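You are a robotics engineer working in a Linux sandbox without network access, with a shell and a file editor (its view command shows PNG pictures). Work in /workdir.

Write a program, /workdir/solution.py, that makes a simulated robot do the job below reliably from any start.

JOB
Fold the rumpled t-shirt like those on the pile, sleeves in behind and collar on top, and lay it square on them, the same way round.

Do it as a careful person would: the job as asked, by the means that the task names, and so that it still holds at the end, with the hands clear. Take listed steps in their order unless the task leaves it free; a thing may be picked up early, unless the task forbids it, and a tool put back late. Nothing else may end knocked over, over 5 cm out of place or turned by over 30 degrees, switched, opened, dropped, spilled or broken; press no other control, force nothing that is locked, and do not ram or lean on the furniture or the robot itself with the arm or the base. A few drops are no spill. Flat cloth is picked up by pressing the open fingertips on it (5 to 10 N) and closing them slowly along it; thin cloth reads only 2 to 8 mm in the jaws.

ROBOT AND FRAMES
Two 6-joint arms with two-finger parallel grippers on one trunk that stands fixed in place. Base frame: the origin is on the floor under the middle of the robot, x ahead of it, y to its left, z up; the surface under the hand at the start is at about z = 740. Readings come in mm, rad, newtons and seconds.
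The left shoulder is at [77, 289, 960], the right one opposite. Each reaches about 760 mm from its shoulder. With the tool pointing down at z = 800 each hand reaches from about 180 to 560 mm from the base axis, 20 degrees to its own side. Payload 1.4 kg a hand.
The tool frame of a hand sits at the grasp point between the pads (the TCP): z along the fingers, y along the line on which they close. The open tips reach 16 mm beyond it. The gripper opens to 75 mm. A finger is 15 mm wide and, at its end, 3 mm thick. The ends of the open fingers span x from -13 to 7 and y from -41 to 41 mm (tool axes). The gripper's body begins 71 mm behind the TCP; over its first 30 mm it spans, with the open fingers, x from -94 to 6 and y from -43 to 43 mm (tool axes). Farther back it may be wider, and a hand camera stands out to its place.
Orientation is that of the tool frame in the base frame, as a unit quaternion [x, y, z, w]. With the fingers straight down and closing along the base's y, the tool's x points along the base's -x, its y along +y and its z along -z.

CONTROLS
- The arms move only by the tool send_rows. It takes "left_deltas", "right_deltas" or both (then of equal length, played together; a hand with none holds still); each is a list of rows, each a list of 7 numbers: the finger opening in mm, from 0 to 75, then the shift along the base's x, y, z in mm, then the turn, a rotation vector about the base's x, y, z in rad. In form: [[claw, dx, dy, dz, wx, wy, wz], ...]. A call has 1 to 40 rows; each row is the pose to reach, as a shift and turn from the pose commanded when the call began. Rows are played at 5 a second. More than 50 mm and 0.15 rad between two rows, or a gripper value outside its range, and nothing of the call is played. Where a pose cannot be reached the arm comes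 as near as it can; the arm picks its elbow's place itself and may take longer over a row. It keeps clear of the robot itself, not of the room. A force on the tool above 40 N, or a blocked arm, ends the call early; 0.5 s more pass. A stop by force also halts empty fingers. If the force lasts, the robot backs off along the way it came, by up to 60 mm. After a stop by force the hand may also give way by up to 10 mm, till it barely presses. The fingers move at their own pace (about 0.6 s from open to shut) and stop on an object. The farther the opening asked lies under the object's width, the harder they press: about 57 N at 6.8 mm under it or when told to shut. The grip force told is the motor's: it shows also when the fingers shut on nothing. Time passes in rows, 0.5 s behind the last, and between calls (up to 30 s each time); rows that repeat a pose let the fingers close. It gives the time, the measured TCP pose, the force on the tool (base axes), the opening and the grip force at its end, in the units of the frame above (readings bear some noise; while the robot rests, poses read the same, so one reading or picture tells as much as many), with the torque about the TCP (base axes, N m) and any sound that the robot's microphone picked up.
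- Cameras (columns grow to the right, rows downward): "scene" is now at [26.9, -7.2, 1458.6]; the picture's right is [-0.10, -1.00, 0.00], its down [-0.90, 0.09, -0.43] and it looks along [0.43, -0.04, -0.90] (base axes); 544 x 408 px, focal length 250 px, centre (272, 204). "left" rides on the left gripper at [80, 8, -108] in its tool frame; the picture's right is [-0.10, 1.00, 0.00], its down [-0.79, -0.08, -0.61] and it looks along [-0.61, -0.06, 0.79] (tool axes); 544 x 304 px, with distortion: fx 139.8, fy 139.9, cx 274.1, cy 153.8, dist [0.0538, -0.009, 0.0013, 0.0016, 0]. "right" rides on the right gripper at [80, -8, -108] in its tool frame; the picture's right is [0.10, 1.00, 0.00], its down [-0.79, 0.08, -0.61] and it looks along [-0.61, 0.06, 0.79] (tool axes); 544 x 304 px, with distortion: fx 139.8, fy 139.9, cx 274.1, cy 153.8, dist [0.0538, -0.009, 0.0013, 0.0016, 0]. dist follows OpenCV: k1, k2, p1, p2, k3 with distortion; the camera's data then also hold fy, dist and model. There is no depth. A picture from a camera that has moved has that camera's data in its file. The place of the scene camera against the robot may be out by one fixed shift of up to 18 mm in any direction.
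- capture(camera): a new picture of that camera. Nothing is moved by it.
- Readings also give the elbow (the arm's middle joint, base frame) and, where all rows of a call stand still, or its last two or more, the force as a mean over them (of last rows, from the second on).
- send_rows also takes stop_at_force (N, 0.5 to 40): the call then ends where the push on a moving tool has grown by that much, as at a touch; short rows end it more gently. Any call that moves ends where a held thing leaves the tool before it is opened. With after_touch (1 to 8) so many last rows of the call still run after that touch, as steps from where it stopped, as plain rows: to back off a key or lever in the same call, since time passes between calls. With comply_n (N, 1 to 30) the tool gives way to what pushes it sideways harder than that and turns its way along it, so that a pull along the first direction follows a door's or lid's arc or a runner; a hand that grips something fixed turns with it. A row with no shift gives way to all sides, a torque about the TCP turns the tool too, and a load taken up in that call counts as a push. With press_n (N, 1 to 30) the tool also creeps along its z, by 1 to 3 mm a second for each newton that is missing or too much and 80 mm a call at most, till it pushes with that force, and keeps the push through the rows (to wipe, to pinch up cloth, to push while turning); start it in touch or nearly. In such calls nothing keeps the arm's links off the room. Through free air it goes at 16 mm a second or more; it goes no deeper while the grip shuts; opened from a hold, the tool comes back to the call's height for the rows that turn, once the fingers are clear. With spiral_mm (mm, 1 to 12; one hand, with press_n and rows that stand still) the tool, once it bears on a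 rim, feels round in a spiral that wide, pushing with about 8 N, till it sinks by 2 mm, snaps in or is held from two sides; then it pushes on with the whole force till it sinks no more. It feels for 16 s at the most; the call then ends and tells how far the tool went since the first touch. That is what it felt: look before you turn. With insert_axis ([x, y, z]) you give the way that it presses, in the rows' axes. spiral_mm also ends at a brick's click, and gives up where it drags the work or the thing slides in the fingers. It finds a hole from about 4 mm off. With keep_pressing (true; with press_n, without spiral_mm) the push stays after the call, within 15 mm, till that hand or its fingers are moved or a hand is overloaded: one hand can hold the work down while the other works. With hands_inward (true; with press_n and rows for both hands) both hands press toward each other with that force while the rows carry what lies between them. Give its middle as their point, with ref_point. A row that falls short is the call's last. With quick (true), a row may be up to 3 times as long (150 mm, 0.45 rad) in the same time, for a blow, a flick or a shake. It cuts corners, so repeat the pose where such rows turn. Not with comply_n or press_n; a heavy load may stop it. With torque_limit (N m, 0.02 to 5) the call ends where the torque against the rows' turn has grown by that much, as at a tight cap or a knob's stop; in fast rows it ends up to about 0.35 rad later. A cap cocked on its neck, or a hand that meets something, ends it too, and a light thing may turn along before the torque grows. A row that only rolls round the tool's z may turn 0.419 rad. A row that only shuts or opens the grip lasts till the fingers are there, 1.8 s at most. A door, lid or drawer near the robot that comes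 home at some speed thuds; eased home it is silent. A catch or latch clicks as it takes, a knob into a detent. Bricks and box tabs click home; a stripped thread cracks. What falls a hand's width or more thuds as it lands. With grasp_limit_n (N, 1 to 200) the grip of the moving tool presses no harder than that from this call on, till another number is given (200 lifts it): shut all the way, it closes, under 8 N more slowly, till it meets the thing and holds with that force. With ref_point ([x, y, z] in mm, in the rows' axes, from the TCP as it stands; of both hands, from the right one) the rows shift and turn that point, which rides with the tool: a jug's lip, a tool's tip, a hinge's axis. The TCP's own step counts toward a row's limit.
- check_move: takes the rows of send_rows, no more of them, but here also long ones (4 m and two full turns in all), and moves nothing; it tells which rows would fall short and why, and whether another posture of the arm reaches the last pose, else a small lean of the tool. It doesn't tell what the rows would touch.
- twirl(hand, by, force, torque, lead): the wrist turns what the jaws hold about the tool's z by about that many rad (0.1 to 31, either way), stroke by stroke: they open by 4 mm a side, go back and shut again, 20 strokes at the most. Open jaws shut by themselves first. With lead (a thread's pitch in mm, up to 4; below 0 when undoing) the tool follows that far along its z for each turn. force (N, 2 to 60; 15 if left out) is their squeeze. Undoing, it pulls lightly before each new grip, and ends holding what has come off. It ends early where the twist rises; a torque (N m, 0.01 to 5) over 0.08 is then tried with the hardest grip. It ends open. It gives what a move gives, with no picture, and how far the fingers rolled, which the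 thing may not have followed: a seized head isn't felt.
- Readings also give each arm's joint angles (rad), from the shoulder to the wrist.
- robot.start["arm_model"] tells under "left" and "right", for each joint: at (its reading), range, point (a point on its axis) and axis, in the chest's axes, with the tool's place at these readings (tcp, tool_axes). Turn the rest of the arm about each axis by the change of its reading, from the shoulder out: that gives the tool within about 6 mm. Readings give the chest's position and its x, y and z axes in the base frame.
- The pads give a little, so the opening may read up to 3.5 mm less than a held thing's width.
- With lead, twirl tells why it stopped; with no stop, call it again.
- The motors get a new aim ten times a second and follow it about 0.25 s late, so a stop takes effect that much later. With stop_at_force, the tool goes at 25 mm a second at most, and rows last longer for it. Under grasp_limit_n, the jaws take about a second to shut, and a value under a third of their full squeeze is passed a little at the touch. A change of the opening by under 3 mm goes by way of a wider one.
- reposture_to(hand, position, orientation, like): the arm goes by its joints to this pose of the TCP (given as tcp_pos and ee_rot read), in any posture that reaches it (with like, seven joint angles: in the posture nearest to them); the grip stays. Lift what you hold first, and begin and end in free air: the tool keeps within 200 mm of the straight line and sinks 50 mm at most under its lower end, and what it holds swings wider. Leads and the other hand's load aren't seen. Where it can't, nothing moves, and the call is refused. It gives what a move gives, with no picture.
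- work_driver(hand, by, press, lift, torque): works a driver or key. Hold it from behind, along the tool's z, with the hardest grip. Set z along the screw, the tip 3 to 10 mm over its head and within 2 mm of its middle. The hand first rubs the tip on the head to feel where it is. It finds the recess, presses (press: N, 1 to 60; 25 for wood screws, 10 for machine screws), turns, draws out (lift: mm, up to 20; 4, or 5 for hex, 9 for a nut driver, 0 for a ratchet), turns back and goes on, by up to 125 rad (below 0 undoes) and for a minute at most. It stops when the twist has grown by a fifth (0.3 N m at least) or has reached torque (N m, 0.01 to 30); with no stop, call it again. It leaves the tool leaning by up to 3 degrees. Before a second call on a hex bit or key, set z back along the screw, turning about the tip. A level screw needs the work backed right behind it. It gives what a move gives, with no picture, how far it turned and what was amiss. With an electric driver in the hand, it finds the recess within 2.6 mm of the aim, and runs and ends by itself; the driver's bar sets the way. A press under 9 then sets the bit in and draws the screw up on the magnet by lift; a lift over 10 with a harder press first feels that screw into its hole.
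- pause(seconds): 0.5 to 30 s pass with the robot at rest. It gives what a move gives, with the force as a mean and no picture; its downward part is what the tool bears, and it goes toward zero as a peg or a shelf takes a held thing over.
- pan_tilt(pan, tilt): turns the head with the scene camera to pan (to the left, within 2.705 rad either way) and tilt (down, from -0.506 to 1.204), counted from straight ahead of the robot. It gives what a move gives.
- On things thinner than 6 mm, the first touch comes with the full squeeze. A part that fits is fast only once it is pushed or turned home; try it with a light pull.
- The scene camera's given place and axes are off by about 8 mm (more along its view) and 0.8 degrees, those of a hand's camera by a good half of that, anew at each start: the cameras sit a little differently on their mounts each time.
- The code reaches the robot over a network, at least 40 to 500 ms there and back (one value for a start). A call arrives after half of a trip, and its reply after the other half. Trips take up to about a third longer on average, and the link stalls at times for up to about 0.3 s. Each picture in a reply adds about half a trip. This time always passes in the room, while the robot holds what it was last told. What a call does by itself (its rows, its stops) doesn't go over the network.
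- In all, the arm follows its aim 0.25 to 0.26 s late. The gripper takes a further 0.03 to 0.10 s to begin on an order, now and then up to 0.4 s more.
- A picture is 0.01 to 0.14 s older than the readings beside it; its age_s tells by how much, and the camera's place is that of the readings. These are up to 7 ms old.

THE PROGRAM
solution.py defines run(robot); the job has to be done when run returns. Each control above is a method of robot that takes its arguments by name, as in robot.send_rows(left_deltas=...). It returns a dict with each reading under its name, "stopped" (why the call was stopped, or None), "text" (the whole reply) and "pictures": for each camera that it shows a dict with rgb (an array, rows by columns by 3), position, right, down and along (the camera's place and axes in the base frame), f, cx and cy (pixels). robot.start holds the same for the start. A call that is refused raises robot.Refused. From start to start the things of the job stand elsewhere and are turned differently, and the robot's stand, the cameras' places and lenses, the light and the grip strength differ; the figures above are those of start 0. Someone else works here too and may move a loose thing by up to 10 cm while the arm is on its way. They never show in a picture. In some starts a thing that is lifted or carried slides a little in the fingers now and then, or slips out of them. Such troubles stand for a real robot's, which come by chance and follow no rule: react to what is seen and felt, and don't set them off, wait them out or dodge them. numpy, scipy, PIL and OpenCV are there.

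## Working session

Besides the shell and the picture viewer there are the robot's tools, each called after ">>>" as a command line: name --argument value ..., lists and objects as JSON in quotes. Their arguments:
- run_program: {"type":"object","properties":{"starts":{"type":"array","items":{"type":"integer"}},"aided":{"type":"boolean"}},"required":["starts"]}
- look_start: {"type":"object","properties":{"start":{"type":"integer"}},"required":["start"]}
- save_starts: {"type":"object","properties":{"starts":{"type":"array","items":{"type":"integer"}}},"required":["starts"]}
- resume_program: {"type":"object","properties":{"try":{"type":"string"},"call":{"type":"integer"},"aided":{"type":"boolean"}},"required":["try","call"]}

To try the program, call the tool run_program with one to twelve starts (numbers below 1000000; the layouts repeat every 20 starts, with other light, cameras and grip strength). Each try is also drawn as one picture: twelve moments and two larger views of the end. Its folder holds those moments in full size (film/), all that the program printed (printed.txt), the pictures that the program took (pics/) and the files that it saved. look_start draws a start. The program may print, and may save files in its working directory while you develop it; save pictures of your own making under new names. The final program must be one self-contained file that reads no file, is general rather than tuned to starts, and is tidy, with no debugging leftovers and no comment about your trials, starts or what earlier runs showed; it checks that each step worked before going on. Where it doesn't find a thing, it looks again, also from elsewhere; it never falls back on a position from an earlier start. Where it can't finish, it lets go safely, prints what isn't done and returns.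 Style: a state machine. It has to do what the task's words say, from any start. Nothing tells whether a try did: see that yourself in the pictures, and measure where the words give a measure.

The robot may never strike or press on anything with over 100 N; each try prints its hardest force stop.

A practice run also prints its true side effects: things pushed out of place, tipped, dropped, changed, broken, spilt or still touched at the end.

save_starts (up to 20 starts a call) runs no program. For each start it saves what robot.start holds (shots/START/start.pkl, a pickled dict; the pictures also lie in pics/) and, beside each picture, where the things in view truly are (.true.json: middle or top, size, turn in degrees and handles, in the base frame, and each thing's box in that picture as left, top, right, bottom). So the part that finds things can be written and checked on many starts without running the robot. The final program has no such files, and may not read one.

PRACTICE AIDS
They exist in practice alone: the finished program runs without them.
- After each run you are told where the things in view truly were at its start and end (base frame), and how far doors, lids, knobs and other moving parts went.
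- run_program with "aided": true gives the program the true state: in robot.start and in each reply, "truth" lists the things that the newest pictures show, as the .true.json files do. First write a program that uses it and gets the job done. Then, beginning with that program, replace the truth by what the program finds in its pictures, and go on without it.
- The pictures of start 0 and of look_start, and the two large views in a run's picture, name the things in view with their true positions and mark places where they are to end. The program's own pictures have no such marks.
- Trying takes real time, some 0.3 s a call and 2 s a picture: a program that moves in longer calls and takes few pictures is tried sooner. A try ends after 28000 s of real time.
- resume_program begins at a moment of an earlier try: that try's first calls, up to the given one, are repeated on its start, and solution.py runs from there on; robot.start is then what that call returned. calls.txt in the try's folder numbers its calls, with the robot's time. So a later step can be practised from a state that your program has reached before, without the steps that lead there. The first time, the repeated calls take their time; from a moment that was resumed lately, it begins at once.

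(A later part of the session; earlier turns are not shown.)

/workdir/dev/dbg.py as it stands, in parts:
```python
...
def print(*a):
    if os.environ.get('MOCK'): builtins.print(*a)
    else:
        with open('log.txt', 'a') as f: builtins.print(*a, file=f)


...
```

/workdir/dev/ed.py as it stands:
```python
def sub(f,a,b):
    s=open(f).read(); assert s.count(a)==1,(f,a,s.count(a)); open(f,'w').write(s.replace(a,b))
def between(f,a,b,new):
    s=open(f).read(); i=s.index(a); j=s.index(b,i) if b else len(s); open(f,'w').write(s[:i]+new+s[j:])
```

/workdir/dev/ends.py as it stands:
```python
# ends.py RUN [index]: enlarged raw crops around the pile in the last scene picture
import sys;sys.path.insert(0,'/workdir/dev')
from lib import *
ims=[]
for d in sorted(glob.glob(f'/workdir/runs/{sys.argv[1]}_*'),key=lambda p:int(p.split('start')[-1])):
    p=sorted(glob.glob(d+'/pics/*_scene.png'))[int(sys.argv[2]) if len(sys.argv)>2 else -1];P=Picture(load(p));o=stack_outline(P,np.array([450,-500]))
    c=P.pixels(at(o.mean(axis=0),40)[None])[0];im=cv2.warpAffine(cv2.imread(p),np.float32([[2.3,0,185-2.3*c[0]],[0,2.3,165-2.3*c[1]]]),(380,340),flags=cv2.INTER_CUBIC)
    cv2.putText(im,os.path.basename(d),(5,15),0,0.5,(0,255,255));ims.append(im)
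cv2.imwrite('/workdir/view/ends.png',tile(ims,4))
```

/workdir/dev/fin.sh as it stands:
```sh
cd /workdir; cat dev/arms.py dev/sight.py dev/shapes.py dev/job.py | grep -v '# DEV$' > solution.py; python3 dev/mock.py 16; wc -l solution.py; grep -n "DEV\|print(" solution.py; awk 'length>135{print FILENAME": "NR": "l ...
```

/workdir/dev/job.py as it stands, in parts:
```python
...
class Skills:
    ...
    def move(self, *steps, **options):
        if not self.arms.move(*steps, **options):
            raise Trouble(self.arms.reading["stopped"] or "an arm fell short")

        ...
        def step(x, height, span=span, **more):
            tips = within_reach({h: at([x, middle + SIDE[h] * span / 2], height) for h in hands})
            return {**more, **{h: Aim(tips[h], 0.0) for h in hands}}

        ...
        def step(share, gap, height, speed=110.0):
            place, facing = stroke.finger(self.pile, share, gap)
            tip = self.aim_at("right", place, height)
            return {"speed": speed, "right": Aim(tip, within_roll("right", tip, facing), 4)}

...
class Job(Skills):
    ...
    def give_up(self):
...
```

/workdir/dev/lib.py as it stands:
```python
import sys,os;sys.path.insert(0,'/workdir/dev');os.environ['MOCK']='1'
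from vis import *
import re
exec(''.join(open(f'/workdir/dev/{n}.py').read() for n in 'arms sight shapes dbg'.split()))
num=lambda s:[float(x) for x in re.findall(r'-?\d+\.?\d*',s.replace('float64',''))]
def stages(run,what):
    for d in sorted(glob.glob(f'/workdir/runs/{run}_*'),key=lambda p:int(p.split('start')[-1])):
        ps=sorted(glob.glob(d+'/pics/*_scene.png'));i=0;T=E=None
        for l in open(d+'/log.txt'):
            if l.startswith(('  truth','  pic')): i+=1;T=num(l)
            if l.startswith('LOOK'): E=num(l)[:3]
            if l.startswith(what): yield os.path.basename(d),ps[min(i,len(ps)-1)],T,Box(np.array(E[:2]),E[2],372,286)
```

```bash
cd /workdir; sed -n 1,290p solution.py
```

```text
import math
import re
from dataclasses import dataclass, replace
from itertools import product

import cv2
import numpy as np
from scipy.ndimage import gaussian_filter1d, map_coordinates, maximum_filter1d
from scipy.optimize import least_squares
from scipy.spatial.transform import Rotation

HANDS = ("left", "right")
SIDE = {"left": 1.0, "right": -1.0}
TABLE_Z = 740.0

# ---------------------------------------------------------------- arms

SHOULDER_Z = 960.0
UPPER_ARM, FOREARM, FOREARM_BEND = 264.0, 252.24, 0.2402
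ARM_LENGTH = 775.0
TIP = np.array([-3.0, 0.0, 16.0])  # middle of the fingertips in the tool frame
JOINT_RANGE = np.array([[-2.58, 3.02], [-1.535, 2.059], [0.40, 3.054],
                        [-1.535, 1.535], [0.035, 3.106], [-2.059, 2.059]])


def unit(v):
    v = np.asarray(v, float)
    return v / max(np.linalg.norm(v), 1e-9)


def heading(v):
    return math.atan2(v[1], v[0])


def toward(angle):
    return np.array([math.cos(angle), math.sin(angle)])


def wrap(angle):
    return (angle + math.pi) % (2 * math.pi) - math.pi


def at(xy, height):
    """The point at this height over the table."""
    return np.array([xy[0], xy[1], TABLE_Z + height])


def spin(vector):
    return cv2.Rodrigues(np.asarray(vector, float))[0]


def spin_of(matrix):
    return Rotation.from_matrix(matrix).as_rotvec()


def arm_foot(hand):
    return np.array([60.0, 300.0 * SIDE[hand]])


def bearing(hand, point):
    return heading(np.asarray(point[:2]) - arm_foot(hand))


def tool_axes(yaw, tilt=0.0, lean=0.0):
    """Fingers down and turned by yaw, their tips then raised by tilt toward the heading lean."""
    c, s = math.cos(yaw), math.sin(yaw)
    upright = np.array([[-c, -s, 0], [-s, c, 0], [0, 0, -1.0]])
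    return spin([tilt * math.sin(lean), -tilt * math.cos(lean), 0]) @ upright


def yaw_of(axes):
    tilt, lean = math.acos(np.clip(-axes[2, 2], -1, 1)), heading(axes[:, 2])
    return heading(-spin([-tilt * math.sin(lean), tilt * math.cos(lean), 0]) @ axes[:, 0])


def joint_angles(hand, tip, axes):
    """Inverse kinematics; out of reach, the elbow's angle runs on under its range."""
    x, z = axes[:, 0], axes[:, 2]
    wrist = tip - 182.3 * z - 41.0 * x - [*arm_foot(hand), SHOULDER_Z]
    swing = heading(wrist)
    out = np.array([math.cos(swing), math.sin(swing), 0])
    pitch = math.atan2(-z[2], z @ out)
    r = wrist @ out - 20 - 74 * math.cos(pitch)
    h = wrist[2] + 74 * math.sin(pitch)
    beyond = max(0.0, math.hypot(r, h) - (UPPER_ARM + FOREARM - 0.01))
    d = max(math.hypot(r, h) - beyond, 20.0)
    shoulder = math.pi / 2 - math.atan2(h, r) - math.acos((UPPER_ARM**2 + d * d - FOREARM**2) / (2 * UPPER_ARM * d))
    elbow = FOREARM_BEND + math.acos((d * d - UPPER_ARM**2 - FOREARM**2) / (2 * UPPER_ARM * FOREARM))
    unrolled = -math.sin(pitch) * out - [0, 0, math.cos(pitch)]
    roll = math.atan2(-unrolled @ axes[:, 1], unrolled @ x)
    aside = math.asin(np.clip(z[1] * out[0] - z[0] * out[1], -1, 1))
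    return np.array([-SIDE[hand] * swing, shoulder, elbow - beyond / 100, pitch - shoulder - elbow + math.pi / 2,
                     math.pi / 2 + SIDE[hand] * aside, -SIDE[hand] * roll])


def slack(hand, tip, axes):
    """How far the arm is from the ends of its joints, the roll aside; under 0 it cannot take the pose."""
    q = joint_angles(hand, tip, axes)
    room = np.minimum(q - JOINT_RANGE[:, 0], JOINT_RANGE[:, 1] - q)
    return min(room[0], room[1], room[2] / 3, room[3], room[4])


def least_tilt(hand, tip, axes_for, tilts, wanted=0.15):
    """The first of the tilts that leaves the wanted slack, else the one that leaves most."""
    rooms = []
    for i, tilt in enumerate(tilts):
        rooms.append(slack(hand, tip, axes_for(tilt)))
        if rooms[-1] >= wanted:
            return tilt if i == 0 else float(np.interp(wanted, rooms[-2:], tilts[i - 1:i + 1]))
    return tilts[int(np.argmax(rooms))]


def within_roll(hand, tip, yaw):
    """The nearest yaw that the wrist can roll to."""
    return bearing(hand, tip) + float(np.clip(wrap(yaw - bearing(hand, tip)), -1.85, 1.85))


def easy_axes(hand, tip, yaw):
    """The tool as upright as the arm comfortably allows, leaning in the plane of the arm."""
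    yaw = within_roll(hand, tip, yaw)
    radius = np.linalg.norm(tip[:2] - arm_foot(hand))
    lean = bearing(hand, tip)
    for _ in range(3):
        lean = bearing(hand, tip) + math.asin(41.0 * math.sin(yaw - lean) / max(radius, 60.0))
    least = min(np.interp(tip[2], [950, 1100, 1300, 1410, 1540], [0, 0.6, 1.5, 2.0, 2.3]), (radius - 100) / 110)
    tilts = -np.arange(0, 0.5, 0.08) if radius < 300 and tip[2] < 900 else np.arange(least, least + 1.6, 0.08)
    return tool_axes(yaw, least_tilt(hand, tip, lambda t: tool_axes(yaw, t, lean), tilts), lean)


def leaning_axes(hand, tip, yaw, lean, least=0.0):
    """The tool leaning as nearly toward the heading lean as the arm allows."""
    for share in np.linspace(1, 0.2, 5):
        way = bearing(hand, tip) + share * wrap(lean - bearing(hand, tip))
        axes = tool_axes(yaw, least_tilt(hand, tip, lambda t: tool_axes(yaw, t, way), np.arange(least, 1.7, 0.08)), way)
        if slack(hand, tip, axes) > 0.1 and abs(joint_angles(hand, tip, axes)[5]) < 1.9:
            return axes
    return easy_axes(hand, tip, yaw)


def level_axes(hand, tip, yaw, least=0.0):
    """The tool as upright as the arm allows with both fingertips at one height."""
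    yaw = within_roll(hand, tip, yaw)
    way = 1.0 if math.cos(yaw - bearing(hand, tip)) >= 0 else -1.0
    tilt = least_tilt(hand, tip, lambda t: tool_axes(yaw, t, yaw), way * np.arange(least, 0.81, 0.08))
    return tool_axes(yaw, tilt, yaw)


def within_reach(tips):
    """The hands' raised fingertips, drawn toward the robot together as far as the arms' length asks."""
    beyond = max(np.linalg.norm(tip - [*arm_foot(hand), SHOULDER_Z]) for hand, tip in tips.items()) - ARM_LENGTH
    if beyond <= 0 or next(iter(tips.values()))[0] <= 250:
        return tips
    return within_reach({hand: tip - [beyond + 1, 0, 0] for hand, tip in tips.items()})


@dataclass
class Aim:
    """Where a hand is to go; what is None stays as it is."""
    tip: object = None
    yaw: float = None
    grip: float = None
    axes: object = None


class Arms:
    """Moves both hands by their fingertips and keeps track of what was commanded."""

    def __init__(self, robot, reading):
        self.robot, self.reading = robot, reading
        self.tcp, self.turn, self.grip = {}, {}, {}
        for hand in HANDS:
            self.adopt(hand)
            self.grip[hand] = 0.0 if self.opening(hand) < 12 else min(75.0, self.opening(hand))

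    def felt(self, hand):
        return np.array(self.reading[hand + "_tcp_pos"]), Rotation.from_quat(self.reading[hand + "_ee_rot"]).as_matrix()

    def adopt(self, hand):
        self.tcp[hand], self.turn[hand] = self.felt(hand)

    def tip(self, hand):
        return self.tcp[hand] + self.turn[hand] @ TIP

    def felt_tip(self, hand):
        tcp, axes = self.felt(hand)
        return tcp + axes @ TIP

    def opening(self, hand):
        return self.reading[hand + "_opening"]

    def row(self, hands):
        return {h: (self.tip(h), self.turn[h], self.grip[h]) for h in hands}

    @staticmethod
    def leg(hand, start, aim):
        """The way from a (tip, axes, grip) to an aim, as a function of the share gone."""
        tip0, axes0, grip0 = start
        grip1 = grip0 if aim.grip is None else aim.grip
        if aim.tip is None and aim.yaw is None and aim.axes is None:
            return lambda t: (tip0, axes0, grip0 + t * (grip1 - grip0))
        tip1 = tip0 if aim.tip is None else np.asarray(aim.tip, float)
        yaw0 = yaw_of(axes0)
        yaw1 = yaw_of(aim.axes) if aim.axes is not None else yaw0 if aim.yaw is None else aim.yaw
        yaw0, yaw1 = (bearing(hand, p) + wrap(y - bearing(hand, p)) for p, y in ((tip0, yaw0), (tip1, yaw1)))
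        off0 = spin_of(axes0 @ easy_axes(hand, tip0, yaw0).T)
        off1 = np.zeros(3) if aim.axes is None else spin_of(aim.axes @ easy_axes(hand, tip1, yaw1).T)

        def pose(t):
            tip = tip0 + t * (tip1 - tip0)
            easy, off = easy_axes(hand, tip, yaw0 + t * (yaw1 - yaw0)), off0 + t * (off1 - off0)
            share = least_tilt(hand, tip, lambda k: spin(k * off) @ easy, np.linspace(1, 0, 6), wanted=0.03)
            return tip, spin(share * off) @ easy, grip0 + t * (grip1 - grip0)

        return pose

    def plan(self, steps, speed):
        """Rows that lead through the steps, evenly paced and within the limits of a row."""
        hands = [h for h in HANDS if any(h in step for step in steps)]
        rows = [self.row(hands)]
        shares = np.linspace(0, 1, 13)
        for step in steps:
            legs = {h: self.leg(h, rows[-1][h], step.get(h, Aim())) for h in hands}
            cost = np.full(len(shares) - 1, step.get("rows", 1) / (len(shares) - 1))
            for hand, leg in legs.items():
                poses = [leg(t) for t in shares]
                joints = np.array([joint_angles(hand, *pose[:2]) for pose in poses])
                for i, (a, b) in enumerate(zip(poses, poses[1:])):
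                    cost[i] = max(cost[i], np.linalg.norm(b[0] - a[0]) / (0.2 * step.get("speed", speed)),
                                  np.linalg.norm(spin_of(b[1] @ a[1].T)) / 0.135,
                                  np.abs(joints[i + 1] - joints[i]).max() / 0.3)
            total = np.concatenate([[0], np.cumsum(cost)])
            for t in np.interp(np.linspace(0, total[-1], math.ceil(total[-1] - 1e-6) + 1)[1:], total, shares):
                rows += self.split(rows[-1], {h: leg(t) for h, leg in legs.items()})
        return rows[1:]

    @staticmethod
    def split(a, b):
        """Row b, led up to by more rows if it lies too far from row a."""
        turns = {h: spin_of(b[h][1] @ a[h][1].T) for h in a}
        n = max(math.ceil(max(np.linalg.norm(turns[h]) / 0.148, np.linalg.norm(b[h][0] - a[h][0]) / 47, 1)) for h in a)
        return [{h: (a[h][0] + k / n * (b[h][0] - a[h][0]), spin(k / n * turns[h]) @ a[h][1], b[h][2]) for h in a}
                for k in range(1, n + 1)]

    def send(self, rows, **options):
        """Gives how many rows were played; none count if the call was stopped or a hand stayed far from its aim."""
        deltas = {h + "_deltas": [[float(v) for v in (grip, *(tip - axes @ TIP - self.tcp[h]),
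                                                      *spin_of(axes @ self.turn[h].T))]
                                  for tip, axes, grip in (row[h] for row in rows)] for h in rows[0]}
        self.reading = self.robot.send_rows(**deltas, **options)
        short = dict(re.findall(r"(left|right) hand out of reach.*?row (\d+)", self.reading["text"]))
        played = min([len(rows), *map(int, short.values())])  # a row that falls short is the call's last
        for hand, (tip, axes, grip) in rows[played - 1].items():
            self.tcp[hand], self.turn[hand] = tip - axes @ TIP, axes
            if self.reading["stopped"] or np.linalg.norm(self.felt_tip(hand) - tip) > (12 if hand in short else 90):
                self.adopt(hand)
            if not self.reading["stopped"]:
                self.grip[hand] = grip
        arrived = all(np.linalg.norm(self.tip(h) - tip) < 50 for h, (tip, _, _) in rows[played - 1].items())
        return played if arrived and not self.reading["stopped"] else 0

    def nearest(self, rows):
        gaps = [sum(np.linalg.norm(tip - self.felt_tip(h)) + abs(grip - self.opening(h)) for h, (tip, _, grip) in row.items())
                for row in rows]
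        return int(np.argmin(gaps))

    def move(self, *steps, speed=220.0, **options):
        """Goes through the steps, each a dict of an Aim per hand and maybe its own "speed" or least "rows".

        Tells whether the hands got there. A plain move that the controller breaks off is taken up again.
        """
        rows, refusals = self.plan(steps, speed), 0
        while rows:
            rows[:1] = self.split(self.row(rows[0]), rows[0])
            try:
                played = self.send(rows[:40], **options)
                if not played:
                    return False
            except self.robot.Refused as refusal:
                self.reading = {**self.robot.pause(seconds=0.5), "stopped": str(refusal)}
                for hand in rows[0]:
                    self.adopt(hand)
                played, refusals = self.nearest(rows[:40]), refusals + 1
                if options or refusals > 2:
                    return False
            rows = rows[played:]
        return True


# ---------------------------------------------------------------- sight
```

```bash
cd /workdir; cat dev/shapes.py; sed -n 955,959p solution.py
```

```text
class Offsets:
    """Learns, from the hand cameras, how far a hand lies in the scene camera's plan view from where it is read."""

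    SPREAD = np.array([20, 20] + [0.015] * 4 + [4, 4, 5, 5] * 2)  # the camera's shift and skew, each arm's own errors

    def __init__(self):
        self.sightings, self.errors = [], np.zeros(len(self.SPREAD))

    def effects(self, hand, point):
        out = toward(bearing(hand, point))
        arm = np.column_stack([np.eye(2), out, across(out)])
        skew = np.kron(np.eye(2), np.asarray(point[:2]) - [450, 0])
        return np.hstack([np.eye(2), skew, *(arm * (h == hand) for h in HANDS)]) * self.SPREAD

    def add(self, hand, point, offset, sureness):
        weight = np.linalg.inv(np.linalg.inv(sureness) + 5.0**2 * np.eye(2))
        self.sightings.append((self.effects(hand, point), offset, weight))
        for _ in range(20):
            normal, pull = np.eye(len(self.errors)), np.zeros(len(self.errors))
            for effects, seen, weight in self.sightings:
                miss = seen - effects @ self.errors
                trusted = weight / (1 + miss @ weight @ miss / 4)
                normal += effects.T @ trusted @ effects
                pull += effects.T @ trusted @ seen
            self.errors = np.linalg.solve(normal, pull)

    def get(self, hand, point):
        return self.effects(hand, point) @ self.errors


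# ---------------------------------------------------------------- shapes

SHIRT_WIDTH, NECK_HALF = 478.0, 74.0
PILE_WIDTH, PILE_LENGTH, PILE_HEIGHT = 286.0, 372.0, 39.0
PACKET_HEIGHT = PILE_HEIGHT + 26
PRINT_BACK = 43.0  # how far the print of a folded shirt lies behind its middle


@dataclass
class Box:
    """A rectangle on the table; its length lies along the heading yaw."""
    centre: np.ndarray
    yaw: float
    length: float
    width: float

    def point(self, ahead, left):
        return self.centre + ahead * toward(self.yaw) + left * across(toward(self.yaw))

    def local(self, points):
        return (points - self.centre) @ np.array([toward(self.yaw), across(toward(self.yaw))]).T

    def corners(self, margin=0.0):
        return np.array([self.point(a * (self.length / 2 + margin), b * (self.width / 2 + margin))
                         for a, b in ((1, 1), (-1, 1), (-1, -1), (1, -1))])


def fit_box(outline, yaw):
    """The rectangle that runs along most of an outline, its length nearest to the heading yaw."""
    turned = math.radians(cv2.minAreaRect(np.float32(outline))[2])
    yaw += wrap(4 * (turned - yaw)) / 4
    rough = Box(outline.mean(axis=0), yaw, 0, 0)
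    low, high = np.percentile(rough.local(outline), [7, 93], axis=0)

    def misses(p):
        return (np.abs(Box(p[:2], *p[2:]).local(outline)) - p[3:] / 2).max(axis=1)

    p = least_squares(misses, [*rough.point(*(low + high) / 2), yaw, *(high - low)],
                      loss="cauchy", f_scale=6.0, x_scale=[1, 1, 0.005, 1, 1]).x
    return Box(p[:2], *p[2:])


def evenly(outline):
    """The outline with a point for each mm."""
    closed = gaussian_filter1d(outline, 1.0, axis=0, mode="wrap")[[*range(len(outline)), 0]]
    way = np.concatenate([[0], np.cumsum(np.linalg.norm(np.diff(closed, axis=0), axis=1))])
    return np.column_stack([np.interp(np.arange(way[-1]), way, c) for c in closed.T])


def fit_line(points):
    """A point on the line, its direction from the first point to the last, and how far the points stray."""
    middle = points.mean(axis=0)
    direction = np.linalg.svd(points - middle, full_matrices=False)[2][0]
    direction *= np.sign(direction @ (points[-1] - points[0]))
    return middle, direction, float(np.std((points - middle) @ across(direction)))


def crossing(p, d, q, e):
    return p + d * ((q - p) @ across(e)) / (d @ across(e))


@dataclass
class Side:
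    """A side of the shirt: its hem corner and the directions up the side seam and into the cloth."""
    corner: np.ndarray
    up: np.ndarray
    inward: np.ndarray
    stray: float
    beyond: np.ndarray  # the outline from the corner on, up the seam and round the sleeve


def find_sides(outline):
    """The square corners of an outline from which a straight edge as long as a side seam starts, straightest first."""
    line, sides = evenly(outline), []
    before, after = line - np.roll(line, 35, 0), np.roll(line, -35, 0) - line
    bend = np.arctan2(np.sum(across(before) * after, axis=1), np.sum(before * after, axis=1))
    for i in np.flatnonzero((bend > 1.0) & (bend == maximum_filter1d(bend, 71, mode="wrap"))):
        for way in (1, -1):
            path = line[(i + way * np.arange(len(line))) % len(line)]
            hem, foot, seam = fit_line(path[-8:-50:-1]), fit_line(path[8:80]), fit_line(path[10:310])
            if abs(hem[1] @ foot[1]) < 0.45:
                sides.append(Side(crossing(*hem[:2], *foot[:2]), seam[1], way * across(seam[1]), seam[2], path))
    return sorted(sides, key=lambda side: side.stray)


def find_print(picture, height, within):
    """The middle of the orange block printed on the chest, if it shows inside this outline."""
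    ink = np.clip(-picture.plan(picture.tint, height), 0, 1) * (depth_in(filled(within)) > 8)
    blurred = cv2.GaussianBlur(np.float32(ink), (0, 0), 15 / CELL)
    if blurred.max() < 0.27:
        return None
    near = np.linalg.norm(PLAN - PLAN.reshape(-1, 2)[blurred.argmax()], axis=2) < 50
    block = np.clip(ink - 0.8 * blurred.max(), 0, 0.4 * blurred.max()) * near
    return np.average(PLAN.reshape(-1, 2), axis=0, weights=block.ravel())


def footprint(picture, height):
    """The plan view of what stands this high, free of what its height adds in a slanting view."""
    both = picture.cloth_at(height - 5) & picture.cloth_at(5)
    return cv2.morphologyEx(np.uint8(both), cv2.MORPH_OPEN, disc(6)) > 0


def find_pile(picture, shirt=None):
    """The top shirt of the pile, heading toward its collar; the loose shirt's outline helps where the two touch."""
    found = outlines(footprint(picture, PILE_HEIGHT), 50000)
    if shirt is not None:
        found += outlines(footprint(picture, PILE_HEIGHT) & (depth_in(filled(shirt)) < -10), 50000)
    for outline in found:
        box = max((fit_box(outline, yaw) for yaw in (0, math.pi / 2)), key=lambda b: b.length)
        beyond = (np.abs(box.local(outline)) - [box.length / 2, box.width / 2]).max()
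        if abs(box.length - 342) > 30 or abs(box.width - 275) > 30 or beyond > 30:
            continue
        middle = find_print(picture, PILE_HEIGHT, box.corners(-30))
        if middle is not None:
            yaw = wrap(box.yaw + math.pi * (box.local(middle)[0] > 0))
            return Box(middle + PRINT_BACK * toward(yaw), yaw, PILE_LENGTH, PILE_WIDTH)
    return None


def find_shirt(picture, pile):
    """The outline of the cloth that lies beside the pile."""
    corners = pile.corners(20)
    shadows = hit(picture.place, np.array([at(c, PILE_HEIGHT) for c in corners]) - picture.place, 4)
    hidden = filled(cv2.convexHull(np.float32([*corners, *shadows]))[:, 0])
    found = outlines(picture.cloth_at(4) & ~hidden, 15000)
    return found[0] if found else None


def way_out(depth, start, direction):
    """How far it is from a point in a shape to its edge."""
    return float(np.argmax(sample(depth, start + np.arange(600)[:, None] * direction) < 0))


def rear_edge(depth, inside, yaw, half_width):
    """The straight edge behind a point in a shape, as a frame that heads into the shape, and how far it strays."""
    starts = [Box(inside, yaw, 0, 0).point(0, left) for left in np.linspace(-half_width, half_width, 17)]
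    middle, along, stray = fit_line(np.array([p - way_out(depth, p, -toward(yaw)) * toward(yaw) for p in starts]))
    return Box(middle, heading(-across(along)), 0, 0), stray


def hem_spots(picture, shirt):
    """Where to pinch the two corners of the hem: the foot of the straightest seam and the corner a hem's length on."""
    chest = find_print(picture, 4, shirt)
    sides = [side for side in find_sides(shirt) if chest is None or np.linalg.norm(side.corner - chest) > 380]
    for side, other in product([side for side in sides if side.stray < 15] or sides[:1], sides):
        hem_length = np.argmin(np.linalg.norm(side.beyond[::-1] - other.corner, axis=1))
        if abs(hem_length - SHIRT_WIDTH) < 60 and abs(side.corner[1] - other.corner[1]) > 220:
            spots = [s.beyond[0] + 32 * unit(s.beyond[40] + s.beyond[-40] - 2 * s.beyond[0]) for s in (side, other)]
            return dict(zip(HANDS, sorted(spots, key=lambda p: -p[1])))
    return None


def waist_spots(picture, shirt):
    """Where to pinch the two seams of a shirt spread with its hem toward the robot, to fold it to the pile's length."""
    depth = depth_in(filled(shirt))
    near = shirt[shirt[:, 0] < shirt[:, 0].min() + 250]
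    hem, stray = rear_edge(depth, (near.min(axis=0) + near.max(axis=0)) / 2, 0.0, 175)
    hull = cv2.convexHull(np.float32(shirt - [15, 0]))
    chest = cv2.intersectConvexConvex(hull, np.float32(Box(hem.point(425, 0), hem.yaw, 140, 220).corners()))[1]
    middle = None if chest is None else find_print(picture, 4, chest[:, 0])
    ahead = 282 + (0 if middle is None else np.clip(0.7 * (hem.local(middle)[0] - 425), -25, 15))
    waist, left = hem.point(ahead, 0), across(toward(hem.yaw))
    seams = {hand: way_out(depth, waist, SIDE[hand] * left) for hand in HANDS}
    print('waist', hem.centre, round(hem.yaw, 2), round(stray, 1), seams, int(ahead), None if middle is None else hem.local(middle))  # DEV
    flat = min(seams.values()) > 160 and 380 < sum(seams.values()) < 580 and hem.local(shirt)[:, 0].max() > 430
    if not flat or stray > 15 or abs(hem.yaw) > 0.3:
        return None
    return {h: hem.point(ahead + 8 * SIDE[h], SIDE[h] * (min(seams[h], SHIRT_WIDTH / 2) - 22)) for h in HANDS}


@dataclass
class Halved:
    """A shirt folded once, print up: a frame on its fold behind the print, and two places in that frame."""
    fold: Box
    collar_tip: np.ndarray  # the right one
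    print_ahead: float


def find_halved(picture, shirt, yaw):
    depth, middle = depth_in(filled(shirt)), find_print(picture, 8, shirt)
    if middle is None:
        return None
    fold, stray = rear_edge(depth, middle - 40 * toward(yaw), yaw, 130)
    ahead, left = fold.local(middle)
    fold.centre = fold.point(0, left)
    edge = fold.local(shirt)
    edge = edge[np.abs(edge[:, 1] + NECK_HALF) < 64]
    if stray > 10 or abs(wrap(fold.yaw - yaw)) > 0.3 or abs(edge[:, 0].max(initial=0) - PILE_LENGTH) > 60:
        return None
    collar_tip = edge[edge[:, 0] > edge[:, 0].max() - 4].mean(axis=0)
    print('halved', fold.centre, round(fold.yaw, 2), 'stray', round(stray, 1), 'print', int(ahead), 'collar', collar_tip + [0, 74], 0, 0)  # DEV
    return Halved(fold, collar_tip, ahead)


@dataclass
class Packet:
    """How the folded shirt lies on the pile, in the pile's frame."""
    far: np.ndarray  # how far its left edge lies beyond the pile's, near the fold and near the shoulder
    beyond: np.ndarray  # how far anything lies beyond the pile's collar end, left side, fold and right side
    collar: float  # how far its collar lies to the left of the middle
    shift: np.ndarray  # of its print from that of the shirt below, None if it does not show
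    shoulder: float  # how far ahead its left shoulder reaches
    shear: float  # how far the left tip of its collar lies ahead of the right one


def stack_outline(picture, near):
    found = outlines(footprint(picture, PACKET_HEIGHT), 30000)
    return min(found, key=lambda outline: np.linalg.norm(outline.mean(axis=0) - near), default=None)


def find_packet(picture, pile):
    outline = stack_outline(picture, pile.centre)
    if outline is None:
        return None
    middle = find_print(picture, PACKET_HEIGHT, Box(pile.point(-PRINT_BACK, 0), pile.yaw, 220, 220).corners())
    edge, half = pile.local(outline), np.array([pile.length, pile.width]) / 2
    far = [np.mean([edge[np.abs(edge[:, 0] - ahead - step) < 5, 1].max(initial=0) for step in (-25, 0, 25)])
           for ahead in (-110, 80)]

    def front(left):
        return edge[np.abs(edge[:, 1] - left) < 4, 0].max(initial=0)

    def neck_depth(left):
        return sum(front(left + 70 * side) - front(left + 40 * side) for side in (1, -1))

    collar = max(range(-50, 51, 2), key=neck_depth)
    left_tip, right_tip = (max(front(collar + side * out) for out in (68, 76)) for side in (1, -1))
    return Packet(far=far - half[1], beyond=np.ravel([edge.max(axis=0) - half, -edge.min(axis=0) - half]), collar=collar,
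                  shift=None if middle is None else pile.local(middle) + [PRINT_BACK, 0],
                  shoulder=edge[edge[:, 1] > 108, 0].max(initial=0), shear=np.clip(left_tip - right_tip, -30, 30))


def find_stack(picture, expected):
    """The pile with the folded shirt on it, as a frame at the middle of that shirt's print."""
    outline = stack_outline(picture, expected.centre)
    if outline is None:
        return None
    box = fit_box(outline, expected.yaw)
    middle = find_print(picture, PACKET_HEIGHT, box.corners(-25))
    return replace(box, centre=box.point(-35, 0) if middle is None else middle)


# ---------------------------------------------------------------- sliding the pile

PILE_GYRATION = 18800.0  # mm²: a push that passes the middle at a distance d bends its way by d / this per mm


@dataclass
class Stroke:
    """A push on the pile's left (1) or right (-1) side, so far ahead of its middle and so far off square."""
    side: int
    ahead: float
    slant: float
    way: float

    def pile_after(self, pile, share=1.0):
        push = self.slant - self.side * math.pi / 2
        turn = across([self.ahead, self.side * pile.width / 2]) @ toward(push) * self.way * share / PILE_GYRATION
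        chord = self.way * share * np.sinc(turn / 2 / math.pi)
        return replace(pile, centre=pile.centre + chord * toward(pile.yaw + push + turn / 2), yaw=pile.yaw + turn)

    def finger(self, pile, share, gap):
        """Where the finger is, gap off the pile's side, and the heading that this side faces."""
        pile = self.pile_after(pile, share)
        return pile.point(self.ahead, self.side * (pile.width / 2 + gap)), pile.yaw + self.side * math.pi / 2

    def lack_of_room(self, pile):
        """By how much the finger would come too near to the robot, and too far from it."""
        path = np.array([self.finger(pile, share, gap)[0] for share, gap in ((0, 40), (0.35, 0), (0.7, 0), (1, 10))])
        away = np.linalg.norm(path - arm_foot("right"), axis=1)
        return np.maximum([255 - path[:, 0].min(), 235 - away.min(), (away.max() - (550 if self.side > 0 else 600)) / 2], 0)


def plan_stroke(pile, goal):
    """The first of the one or two strokes that bring the pile nearest to the goal."""
    def misses(p, sides):
        moved, lacks = pile, []
        for stroke in (Stroke(side, *p[3 * i:3 * i + 3]) for i, side in enumerate(sides)):
            lacks += [*stroke.lack_of_room(moved), 0.02 * stroke.ahead, 25 * stroke.slant, 0.03 * stroke.way]
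            moved = stroke.pile_after(moved)
        return np.array([*(moved.centre - goal.centre), 150 * wrap(moved.yaw - goal.yaw), *lacks])

    plans = []
    for sides in ((1,), (-1,), (1, -1), (-1, 1)):
        limits = [[-160, -0.42, 5] * len(sides), [140, 0.42, 330] * len(sides)]
        if len(sides) == 2 and sides[0] * pile.local(goal.centre)[1] > 0:
            limits[1][2] = 70
        fit = least_squares(misses, [0, 0, 50] * len(sides), bounds=limits, x_scale=[50, 0.2, 50] * len(sides),
                            args=(sides,), max_nfev=40)
        plans.append((np.linalg.norm(fit.fun) + 14 * len(sides), Stroke(sides[0], *fit.x[:3])))
    return min(plans, key=lambda plan: plan[0])[1]
        if self.arms.move(step(0, 45, 150, 235), step(0, 45, 55, 200), step(0, 40, height, 70)):
            height = np.clip(height + TABLE_Z + 11 - self.arms.felt_tip("right")[2], 8, height)
            self.arms.move(step(0, 32, height), *[step(share, -4 if stroke.side > 0 else -10, height) for share in np.linspace(0, 1, 7)])
            back = 30 * toward(stroke.finger(self.pile, 1, 0)[1])
            back[0] = max(back[0], 240 - self.arms.tip("right")[0])
```

```bash
cd /workdir/dev; head -5 arms.py; python3 - <<'E'
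from ed import *
sub('job.py','''            self.arms.move(step(0, 32, height), *[step(share, -4 if stroke.side > 0 else -10, height) for share in np.linspace(0, 1, 7)])
''','''            gap = -4 if stroke.side > 0 else -10
            self.arms.move(step(0, 32, height), *[step(share, gap, height) for share in np.linspace(0, 1, 7)])
''')
s=open('arms.py').read()
if not s.startswith('"""'):
    s='''"""Folds the loose t-shirt like those on the pile and lays it square on them.

States: survey, spread, take_seams, halve, fetch_pile, take_up, lay_on_pile, inspect, return_pile;
after a setback: put_down, take_stock, give_up. Lengths are in mm, angles in rad.
"""
'''+s
    open('arms.py','w').write(s)
E
cd ..; sh dev/fin.sh | grep -v find_print; cp solution.py dev/solution048.py; cp dev/job.py dev/job048.py; python3 -m pyflakes solution.py 2>&1 | head
```

```text
import math
import re
from dataclasses import dataclass, replace
from itertools import product

The shirt lies on the pile, its collar 20 mm off the middle and at most 25 mm over the edges.
Not done: it does not lie neatly.
TIME 174.70000000000002
1226 solution.py
579:def footprint(picture, height):
587:    found = outlines(footprint(picture, PILE_HEIGHT), 50000)
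589:        found += outlines(footprint(picture, PILE_HEIGHT) & (depth_in(filled(shirt)) < -10), 50000)
687:    found = outlines(footprint(picture, PACKET_HEIGHT), 30000)
1152:        print(f"The shirt lies on the pile, its collar {abs(packet.collar)} mm off the middle "
1155:            print("Not done: it does not lie neatly.")
1211:            print("Not done: the shirt is not folded and laid on the pile.")
1213:            print("Not done: the pile is not back in its place.")
1225:            print(f"{state.__name__}: {trouble}")
python3.13: No module named pyflakes
```

>>> run_program --starts '[172,173,174,175,176,177,178,179,180,181,182,183]'

```text
start 172: the program ran to its end; ended at 210 s after 75 calls; force stops 0; side effects: none; picture: runs/048_start172/film.png
truly, at the start (base frame, mm): blue t-shirt middle [459.0, 47.0, 753.0], its own corners (two of the hem, then the upper outer ends) [[696.0, 146.0, 742.0], [605.0, -282.0, 742.0], [288.0, -23.0, 741.0], [341.0, -25.0, 751.0]], the middle of its top edge [360.0, 221.0, 747.0], 46% lying open
truly, at the end (base frame, mm): blue t-shirt middle [491.0, -495.0, 792.0], its own corners (two of the hem, then the upper outer ends) [[615.0, -477.0, 791.0], [603.0, -521.0, 782.0], [560.0, -448.0, 791.0], [505.0, -527.0, 789.0]], the middle of its top edge [677.0, -488.0, 781.0], 28% lying open; folded blue t-shirt middle [523.0, -499.0, 769.0], turned -89.0 degrees; folded blue t-shirt middle [527.0, -502.0, 749.0], turned -93.0 degrees
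The shirt lies on the pile, its collar 2 mm off the middle and at most 14 mm over the edges.

start 173: the program ran to its end; ended at 198 s after 73 calls; force stops 0; side effects: none; picture: runs/048_start173/film.png
truly, at the start (base frame, mm): blue t-shirt middle [364.0, 24.0, 753.0], its own corners (two of the hem, then the upper outer ends) [[599.0, 127.0, 742.0], [514.0, -303.0, 742.0], [194.0, -49.0, 741.0], [246.0, -50.0, 751.0]], the middle of its top edge [262.0, 197.0, 747.0], 46% lying open
truly, at the end (base frame, mm): blue t-shirt middle [433.0, -528.0, 793.0], its own corners (two of the hem, then the upper outer ends) [[525.0, -483.0, 781.0], [536.0, -528.0, 781.0], [480.0, -496.0, 806.0], [481.0, -538.0, 781.0]], the middle of its top edge [618.0, -492.0, 781.0], 31% lying open; folded blue t-shirt middle [453.0, -524.0, 769.0], turned -77.0 degrees; folded blue t-shirt middle [455.0, -521.0, 749.0], turned -81.0 degrees
The shirt lies on the pile, its collar 8 mm off the middle and at most 17 mm over the edges.

start 174: the program ran to its end; ended at 179 s after 71 calls; force stops 0; side effects: none; picture: runs/048_start174/film.png
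truly, at the start (base frame, mm): blue t-shirt middle [411.0, 14.0, 753.0], its own corners (two of the hem, then the upper outer ends) [[651.0, 105.0, 742.0], [544.0, -320.0, 742.0], [237.0, -50.0, 741.0], [290.0, -54.0, 751.0]], the middle of its top edge [318.0, 191.0, 747.0], 46% lying open
truly, at the end (base frame, mm): blue t-shirt middle [444.0, -563.0, 792.0], its own corners (two of the hem, then the upper outer ends) [[564.0, -522.0, 781.0], [552.0, -570.0, 790.0], [486.0, -518.0, 792.0], [526.0, -598.0, 780.0]], the middle of its top edge [632.0, -543.0, 781.0], 30% lying open; folded blue t-shirt middle [469.0, -561.0, 769.0], turned -81.0 degrees; folded blue t-shirt middle [471.0, -556.0, 749.0], turned -85.0 degrees
The shirt lies on the pile, its collar 10 mm off the middle and at most 14 mm over the edges.

start 175: the program ran to its end; ended at 209 s after 83 calls; force stops 0; side effects: none; picture: runs/048_start175/film.png
truly, at the start (base frame, mm): blue t-shirt middle [364.0, -59.0, 753.0], its own corners (two of the hem, then the upper outer ends) [[601.0, 40.0, 742.0], [510.0, -388.0, 742.0], [193.0, -129.0, 741.0], [246.0, -131.0, 751.0]], the middle of its top edge [265.0, 115.0, 747.0], 46% lying open; folded blue t-shirt middle [404.0, -613.0, 769.0], turned -95.0 degrees; folded blue t-shirt middle [408.0, -628.0, 749.0], turned -97.0 degrees
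truly, at the end (base frame, mm): blue t-shirt middle [393.0, -609.0, 791.0], its own corners (two of the hem, then the upper outer ends) [[497.0, -591.0, 781.0], [509.0, -660.0, 791.0], [464.0, -571.0, 788.0], [401.0, -615.0, 780.0]], the middle of its top edge [581.0, -589.0, 781.0], 29% lying open; folded blue t-shirt middle [418.0, -613.0, 769.0], turned -88.0 degrees; folded blue t-shirt middle [418.0, -615.0, 749.0], turned -92.0 degrees
The shirt lies on the pile, its collar 20 mm off the middle and at most 17 mm over the edges.

start 176: the program ran to its end; ended at 185 s after 71 calls; force stops 0; side effects: none; picture: runs/048_start176/film.png
truly, at the start (base frame, mm): blue t-shirt middle [448.0, 31.0, 753.0], its own corners (two of the hem, then the upper outer ends) [[671.0, 158.0, 742.0], [631.0, -278.0, 742.0], [286.0, -59.0, 741.0], [339.0, -54.0, 751.0]], the middle of its top edge [329.0, 192.0, 747.0], 46% lying open
truly, at the end (base frame, mm): blue t-shirt middle [442.0, -522.0, 791.0], its own corners (two of the hem, then the upper outer ends) [[585.0, -509.0, 781.0], [551.0, -534.0, 781.0], [466.0, -447.0, 789.0], [532.0, -559.0, 780.0]], the middle of its top edge [621.0, -536.0, 781.0], 27% lying open; folded blue t-shirt middle [459.0, -531.0, 769.0], turned -91.0 degrees; folded blue t-shirt middle [464.0, -537.0, 749.0], turned -95.0 degrees
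The shirt lies on the pile, its collar 8 mm off the middle and at most 12 mm over the edges.

start 177: the program ran to its end; ended at 211 s after 75 calls; force stops 0; side effects: none; picture: runs/048_start177/film.png
truly, at the start (base frame, mm): blue t-shirt middle [453.0, 25.0, 753.0], its own corners (two of the hem, then the upper outer ends) [[698.0, 103.0, 742.0], [569.0, -316.0, 742.0], [277.0, -30.0, 741.0], [329.0, -37.0, 751.0]], the middle of its top edge [370.0, 207.0, 747.0], 46% lying open; folded blue t-shirt middle [422.0, -514.0, 769.0], turned -89.0 degrees
truly, at the end (base frame, mm): blue t-shirt middle [405.0, -506.0, 792.0], its own corners (two of the hem, then the upper outer ends) [[530.0, -470.0, 781.0], [540.0, -518.0, 781.0], [488.0, -441.0, 792.0], [451.0, -538.0, 780.0]], the middle of its top edge [582.0, -489.0, 781.0], 27% lying open; folded blue t-shirt middle [430.0, -511.0, 769.0], turned -87.0 degrees; folded blue t-shirt middle [435.0, -514.0, 749.0], turned -91.0 degrees
The shirt lies on the pile, its collar 6 mm off the middle and at most 9 mm over the edges.

start 178: the program ran to its end; ended at 178 s after 68 calls; force stops 0; side effects: none; picture: runs/048_start178/film.png
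truly, at the start (base frame, mm): blue t-shirt middle [441.0, 12.0, 753.0], its own corners (two of the hem, then the upper outer ends) [[676.0, 114.0, 742.0], [590.0, -316.0, 742.0], [271.0, -61.0, 741.0], [323.0, -62.0, 751.0]], the middle of its top edge [340.0, 184.0, 747.0], 46% lying open
truly, at the end (base frame, mm): blue t-shirt middle [482.0, -537.0, 792.0], its own corners (two of the hem, then the upper outer ends) [[580.0, -503.0, 783.0], [615.0, -561.0, 788.0], [515.0, -486.0, 801.0], [523.0, -547.0, 780.0]], the middle of its top edge [661.0, -483.0, 781.0], 30% lying open; folded blue t-shirt middle [510.0, -536.0, 769.0], turned -76.0 degrees; folded blue t-shirt middle [505.0, -533.0, 749.0], turned -82.0 degrees
The shirt lies on the pile, its collar 8 mm off the middle and at most 10 mm over the edges.

start 179: the program ran to its end; ended at 174 s after 71 calls; force stops 0; side effects: none; picture: runs/048_start179/film.png
truly, at the start (base frame, mm): blue t-shirt middle [400.0, 9.0, 753.0], its own corners (two of the hem, then the upper outer ends) [[633.0, 116.0, 742.0], [556.0, -315.0, 742.0], [231.0, -67.0, 741.0], [284.0, -66.0, 751.0]], the middle of its top edge [295.0, 180.0, 747.0], 46% lying open
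truly, at the end (base frame, mm): blue t-shirt middle [393.0, -530.0, 791.0], its own corners (two of the hem, then the upper outer ends) [[487.0, -494.0, 788.0], [501.0, -550.0, 786.0], [484.0, -491.0, 798.0], [438.0, -585.0, 780.0]], the middle of its top edge [586.0, -487.0, 781.0], 30% lying open; folded blue t-shirt middle [425.0, -534.0, 769.0], turned -79.0 degrees; folded blue t-shirt middle [428.0, -527.0, 749.0], turned -84.0 degrees
The shirt lies on the pile, its collar 6 mm off the middle and at most 15 mm over the edges.

start 180: the program ran to its end; ended at 217 s after 79 calls; force stops 0; side effects: none; picture: runs/048_start180/film.png
truly, at the start (base frame, mm): blue t-shirt middle [454.0, 0.0, 753.0], its own corners (two of the hem, then the upper outer ends) [[685.0, 111.0, 742.0], [616.0, -321.0, 742.0], [287.0, -79.0, 741.0], [340.0, -78.0, 751.0]], the middle of its top edge [347.0, 169.0, 747.0], 46% lying open
truly, at the end (base frame, mm): blue t-shirt middle [474.0, -517.0, 790.0], its own corners (two of the hem, then the upper outer ends) [[633.0, -471.0, 781.0], [615.0, -532.0, 780.0], [506.0, -446.0, 794.0], [499.0, -564.0, 780.0]], the middle of its top edge [646.0, -522.0, 786.0], 28% lying open; folded blue t-shirt middle [509.0, -528.0, 769.0], turned -89.0 degrees; folded blue t-shirt middle [511.0, -531.0, 749.0], turned -93.0 degrees
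The shirt lies on the pile, its collar 4 mm off the middle and at most 13 mm over the edges.

start 181: the program ran to its end; ended at 202 s after 71 calls; force stops 0; side effects: none; picture: runs/048_start181/film.png
truly, at the start (base frame, mm): blue t-shirt middle [454.0, 5.0, 753.0], its own corners (two of the hem, then the upper outer ends) [[681.0, 125.0, 742.0], [627.0, -310.0, 742.0], [290.0, -80.0, 741.0], [342.0, -77.0, 751.0]], the middle of its top edge [340.0, 170.0, 747.0], 46% lying open
truly, at the end (base frame, mm): blue t-shirt middle [425.0, -538.0, 791.0], its own corners (two of the hem, then the upper outer ends) [[554.0, -499.0, 781.0], [536.0, -548.0, 790.0], [491.0, -483.0, 791.0], [469.0, -590.0, 781.0]], the middle of its top edge [607.0, -527.0, 781.0], 28% lying open; folded blue t-shirt middle [448.0, -545.0, 769.0], turned -85.0 degrees; folded blue t-shirt middle [452.0, -544.0, 749.0], turned -89.0 degrees
The shirt lies on the pile, its collar 8 mm off the middle and at most 12 mm over the edges.

start 182: the program ran to its end; ended at 176 s after 71 calls; force stops 0; side effects: none; picture: runs/048_start182/film.png
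truly, at the start (base frame, mm): blue t-shirt middle [424.0, 10.0, 753.0], its own corners (two of the hem, then the upper outer ends) [[649.0, 134.0, 742.0], [603.0, -302.0, 742.0], [262.0, -78.0, 741.0], [314.0, -74.0, 751.0]], the middle of its top edge [308.0, 173.0, 747.0], 46% lying open
truly, at the end (base frame, mm): blue t-shirt middle [413.0, -542.0, 791.0], its own corners (two of the hem, then the upper outer ends) [[543.0, -490.0, 784.0], [525.0, -551.0, 790.0], [465.0, -473.0, 789.0], [497.0, -579.0, 780.0]], the middle of its top edge [598.0, -523.0, 781.0], 29% lying open; folded blue t-shirt middle [439.0, -545.0, 769.0], turned -81.0 degrees; folded blue t-shirt middle [444.0, -539.0, 749.0], turned -85.0 degrees
The shirt lies on the pile, its collar 6 mm off the middle and at most 9 mm over the edges.

start 183: the program ran to its end; ended at 207 s after 75 calls; force stops 0; side effects: none; picture: runs/048_start183/film.png
truly, at the start (base frame, mm): blue t-shirt middle [385.0, 79.0, 753.0], its own corners (two of the hem, then the upper outer ends) [[630.0, 154.0, 742.0], [496.0, -263.0, 742.0], [208.0, 26.0, 741.0], [260.0, 20.0, 751.0]], the middle of its top edge [304.0, 262.0, 747.0], 46% lying open; folded blue t-shirt middle [393.0, -491.0, 769.0], turned -93.0 degrees
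truly, at the end (base frame, mm): blue t-shirt middle [378.0, -498.0, 794.0], its own corners (two of the hem, then the upper outer ends) [[436.0, -501.0, 795.0], [493.0, -562.0, 788.0], [456.0, -484.0, 798.0], [465.0, -530.0, 786.0]], the middle of its top edge [571.0, -510.0, 781.0], 30% lying open; folded blue t-shirt middle [421.0, -502.0, 769.0], turned -91.0 degrees; folded blue t-shirt middle [425.0, -507.0, 749.0], turned -95.0 degrees
The shirt lies on the pile, its collar 12 mm off the middle and at most 19 mm over the edges.
```

```bash
cd /workdir; python3 dev/ends.py 048; cd dev; python3 meas.py 048; cat > e048.py <<'E'
import numpy as np
E={172:[491,-495,615,-477,603,-521,560,-448,505,-527,677,-488,523,-499,-89],
173:[433,-528,525,-483,536,-528,480,-496,481,-538,618,-492,453,-524,-77],
174:[444,-563,564,-522,552,-570,486,-518,526,-598,632,-543,469,-561,-81],
175:[393,-609,497,-591,509,-660,464,-571,401,-615,581,-589,418,-613,-88],
176:[442,-522,585,-509,551,-534,466,-447,532,-559,621,-536,459,-531,-91],
177:[405,-506,530,-470,540,-518,488,-441,451,-538,582,-489,430,-511,-87],
178:[482,-537,580,-503,615,-561,515,-486,523,-547,661,-483,510,-536,-76],
179:[393,-530,487,-494,501,-550,484,-491,438,-585,586,-487,425,-534,-79],
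180:[474,-517,633,-471,615,-532,506,-446,499,-564,646,-522,509,-528,-89],
181:[425,-538,554,-499,536,-548,491,-483,469,-590,607,-527,448,-545,-85],
182:[413,-542,543,-490,525,-551,465,-473,497,-579,598,-523,439,-545,-81],
183:[378,-498,436,-501,493,-562,456,-484,465,-530,571,-510,421,-502,-91]}
for k,v in E.items():
    a=np.radians(v[-1]+90);R=np.array([[np.cos(a),np.sin(a)],[-np.sin(a),np.cos(a)]]);P=np.int_(np.round((np.reshape(v[:12],(6,2))-v[12:14])@R.T))
    print(k,*[f'{n} {p}' for n,p in zip(('mid','hemF','hemN','slvN','slvF','neck'),P)])
E
python3 e048.py; cd ..; tail -n 5 runs/048_*/printed.txt
```

```text
halved [479.9 365.1] -1.32 stray 0.5 print 147 collar [372.6   0.3] 0 0
halved [479.9 365.1] -1.32 stray 0.5 print 147 collar [372.6   0.3] 0 0
halved [457.8 356.5] -1.32 stray 0.7 print 143 collar [373.9  -3.1] 0 0
halved [457.8 356.5] -1.32 stray 0.7 print 143 collar [373.9  -3.1] 0 0
halved [445.4 361.7] -1.32 stray 0.6 print 156 collar [372.4 -25.7] 0 0
halved [445.4 361.7] -1.32 stray 0.6 print 156 collar [372.4 -25.7] 0 0
halved [440.6 343.1] -1.3 stray 1.2 print 159 collar [373.9   0.4] 0 0
halved [440.6 343.1] -1.3 stray 1.2 print 159 collar [373.9   0.4] 0 0
halved [440.8 343.2] -1.3 stray 1.1 print 159 collar [374.3   0.6] 0 0
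halved [440.8 343.2] -1.3 stray 1.1 print 159 collar [374.3   0.6] 0 0
halved [453.7 323.9] -1.31 stray 0.5 print 145 collar [365.   -7.2] 0 0
halved [453.7 323.9] -1.31 stray 0.5 print 145 collar [365.   -7.2] 0 0
halved [450.4 340.8] -1.31 stray 0.6 print 150 collar [364.2   3.5] 0 0
halved [450.4 340.8] -1.31 stray 0.6 print 150 collar [364.2   3.5] 0 0
halved [410.3 322.6] -1.3 stray 0.9 print 152 collar [360.   12.4] 0 0
halved [410.3 322.6] -1.3 stray 0.9 print 152 collar [360.   12.4] 0 0
halved [450.3 330.9] -1.25 stray 0.6 print 159 collar [370.3  -9.8] 0 0
halved [450.3 330.9] -1.25 stray 0.6 print 159 collar [370.3  -9.8] 0 0
halved [481.4 349.5] -1.26 stray 0.6 print 127 collar [341.1 -14. ] 0 0
halved [481.4 349.5] -1.26 stray 0.6 print 127 collar [341.1 -14. ] 0 0
halved [476.9 328.3] -1.28 stray 0.7 print 146 collar [364.2  -4.8] 0 0
halved [476.9 328.3] -1.28 stray 0.7 print 146 collar [364.2  -4.8] 0 0
halved [467.4 327.5] -1.32 stray 0.6 print 145 collar [368.   2.] 0 0
halved [467.4 327.5] -1.32 stray 0.6 print 145 collar [368.   2.] 0 0
halved [432.5 343. ] -1.31 stray 0.7 print 157 collar [370.7 -19.1] 0 0
halved [432.5 343. ] -1.31 stray 0.7 print 157 collar [370.7 -19.1] 0 0
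172 mid [-32   5] hemF [92 20] hemN [ 80 -23] slvN [38 50] slvF [-18 -28] neck [154   8]
173 mid [-20   1] hemF [79 24] hemN [ 80 -23] slvN [33 21] slvF [ 24 -20] neck [168  -6]
174 mid [-25   2] hemF [100  24] hemN [ 81 -22] slvN [24 40] slvF [ 51 -45] neck [164  -8]
175 mid [-25   5] hemF [80 19] hemN [ 89 -50] slvN [47 40] slvF [-17  -1] neck [164  18]
176 mid [-17   9] hemF [126  24] hemN [92 -1] slvN [ 6 84] slvF [ 73 -27] neck [162  -2]
177 mid [-25   6] hemF [102  36] hemN [109 -13] slvN [62 67] slvF [ 20 -28] neck [153  14]
178 mid [-27   6] hemF [76 15] hemN [ 96 -50] slvN [17 47] slvF [ 10 -14] neck [159  15]
179 mid [-31  10] hemF [68 27] hemN [ 72 -30] slvN [66 31] slvF [  3 -53] neck [167  15]
180 mid [-35  12] hemF [125  55] hemN [106  -6] slvN [-2 82] slvF [-11 -36] neck [137   4]
181 mid [-22   9] hemF [110  37] hemN [ 87 -11] slvN [48 58] slvF [ 17 -47] neck [160   4]
182 mid [-25   7] hemF [111  38] hemN [ 84 -19] slvN [37 67] slvF [ 52 -43] neck [160  -3]
183 mid [-43   3] hemF [15  1] hemN [ 73 -59] slvN [35 19] slvF [ 44 -27] neck [150  -5]
==> runs/048_start172/printed.txt <==
The shirt lies on the pile, its collar 2 mm off the middle and at most 14 mm over the edges.

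==> runs/048_start173/printed.txt <==
The shirt lies on the pile, its collar 8 mm off the middle and at most 17 mm over the edges.

==> runs/048_start174/printed.txt <==
The shirt lies on the pile, its collar 10 mm off the middle and at most 14 mm over the edges.

==> runs/048_start175/printed.txt <==
The shirt lies on the pile, its collar 20 mm off the middle and at most 17 mm over the edges.

==> runs/048_start176/printed.txt <==
The shirt lies on the pile, its collar 8 mm off the middle and at most 12 mm over the edges.

==> runs/048_start177/printed.txt <==
The shirt lies on the pile, its collar 6 mm off the middle and at most 9 mm over the edges.

==> runs/048_start178/printed.txt <==
The shirt lies on the pile, its collar 8 mm off the middle and at most 10 mm over the edges.

==> runs/048_start179/printed.txt <==
The shirt lies on the pile, its collar 6 mm off the middle and at most 15 mm over the edges.

==> runs/048_start180/printed.txt <==
The shirt lies on the pile, its collar 4 mm off the middle and at most 13 mm over the edges.

==> runs/048_start181/printed.txt <==
The shirt lies on the pile, its collar 8 mm off the middle and at most 12 mm over the edges.

==> runs/048_start182/printed.txt <==
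The shirt lies on the pile, its collar 6 mm off the middle and at most 9 mm over the edges.

==> runs/048_start183/printed.txt <==
The shirt lies on the pile, its collar 12 mm off the middle and at most 19 mm over the edges.
```

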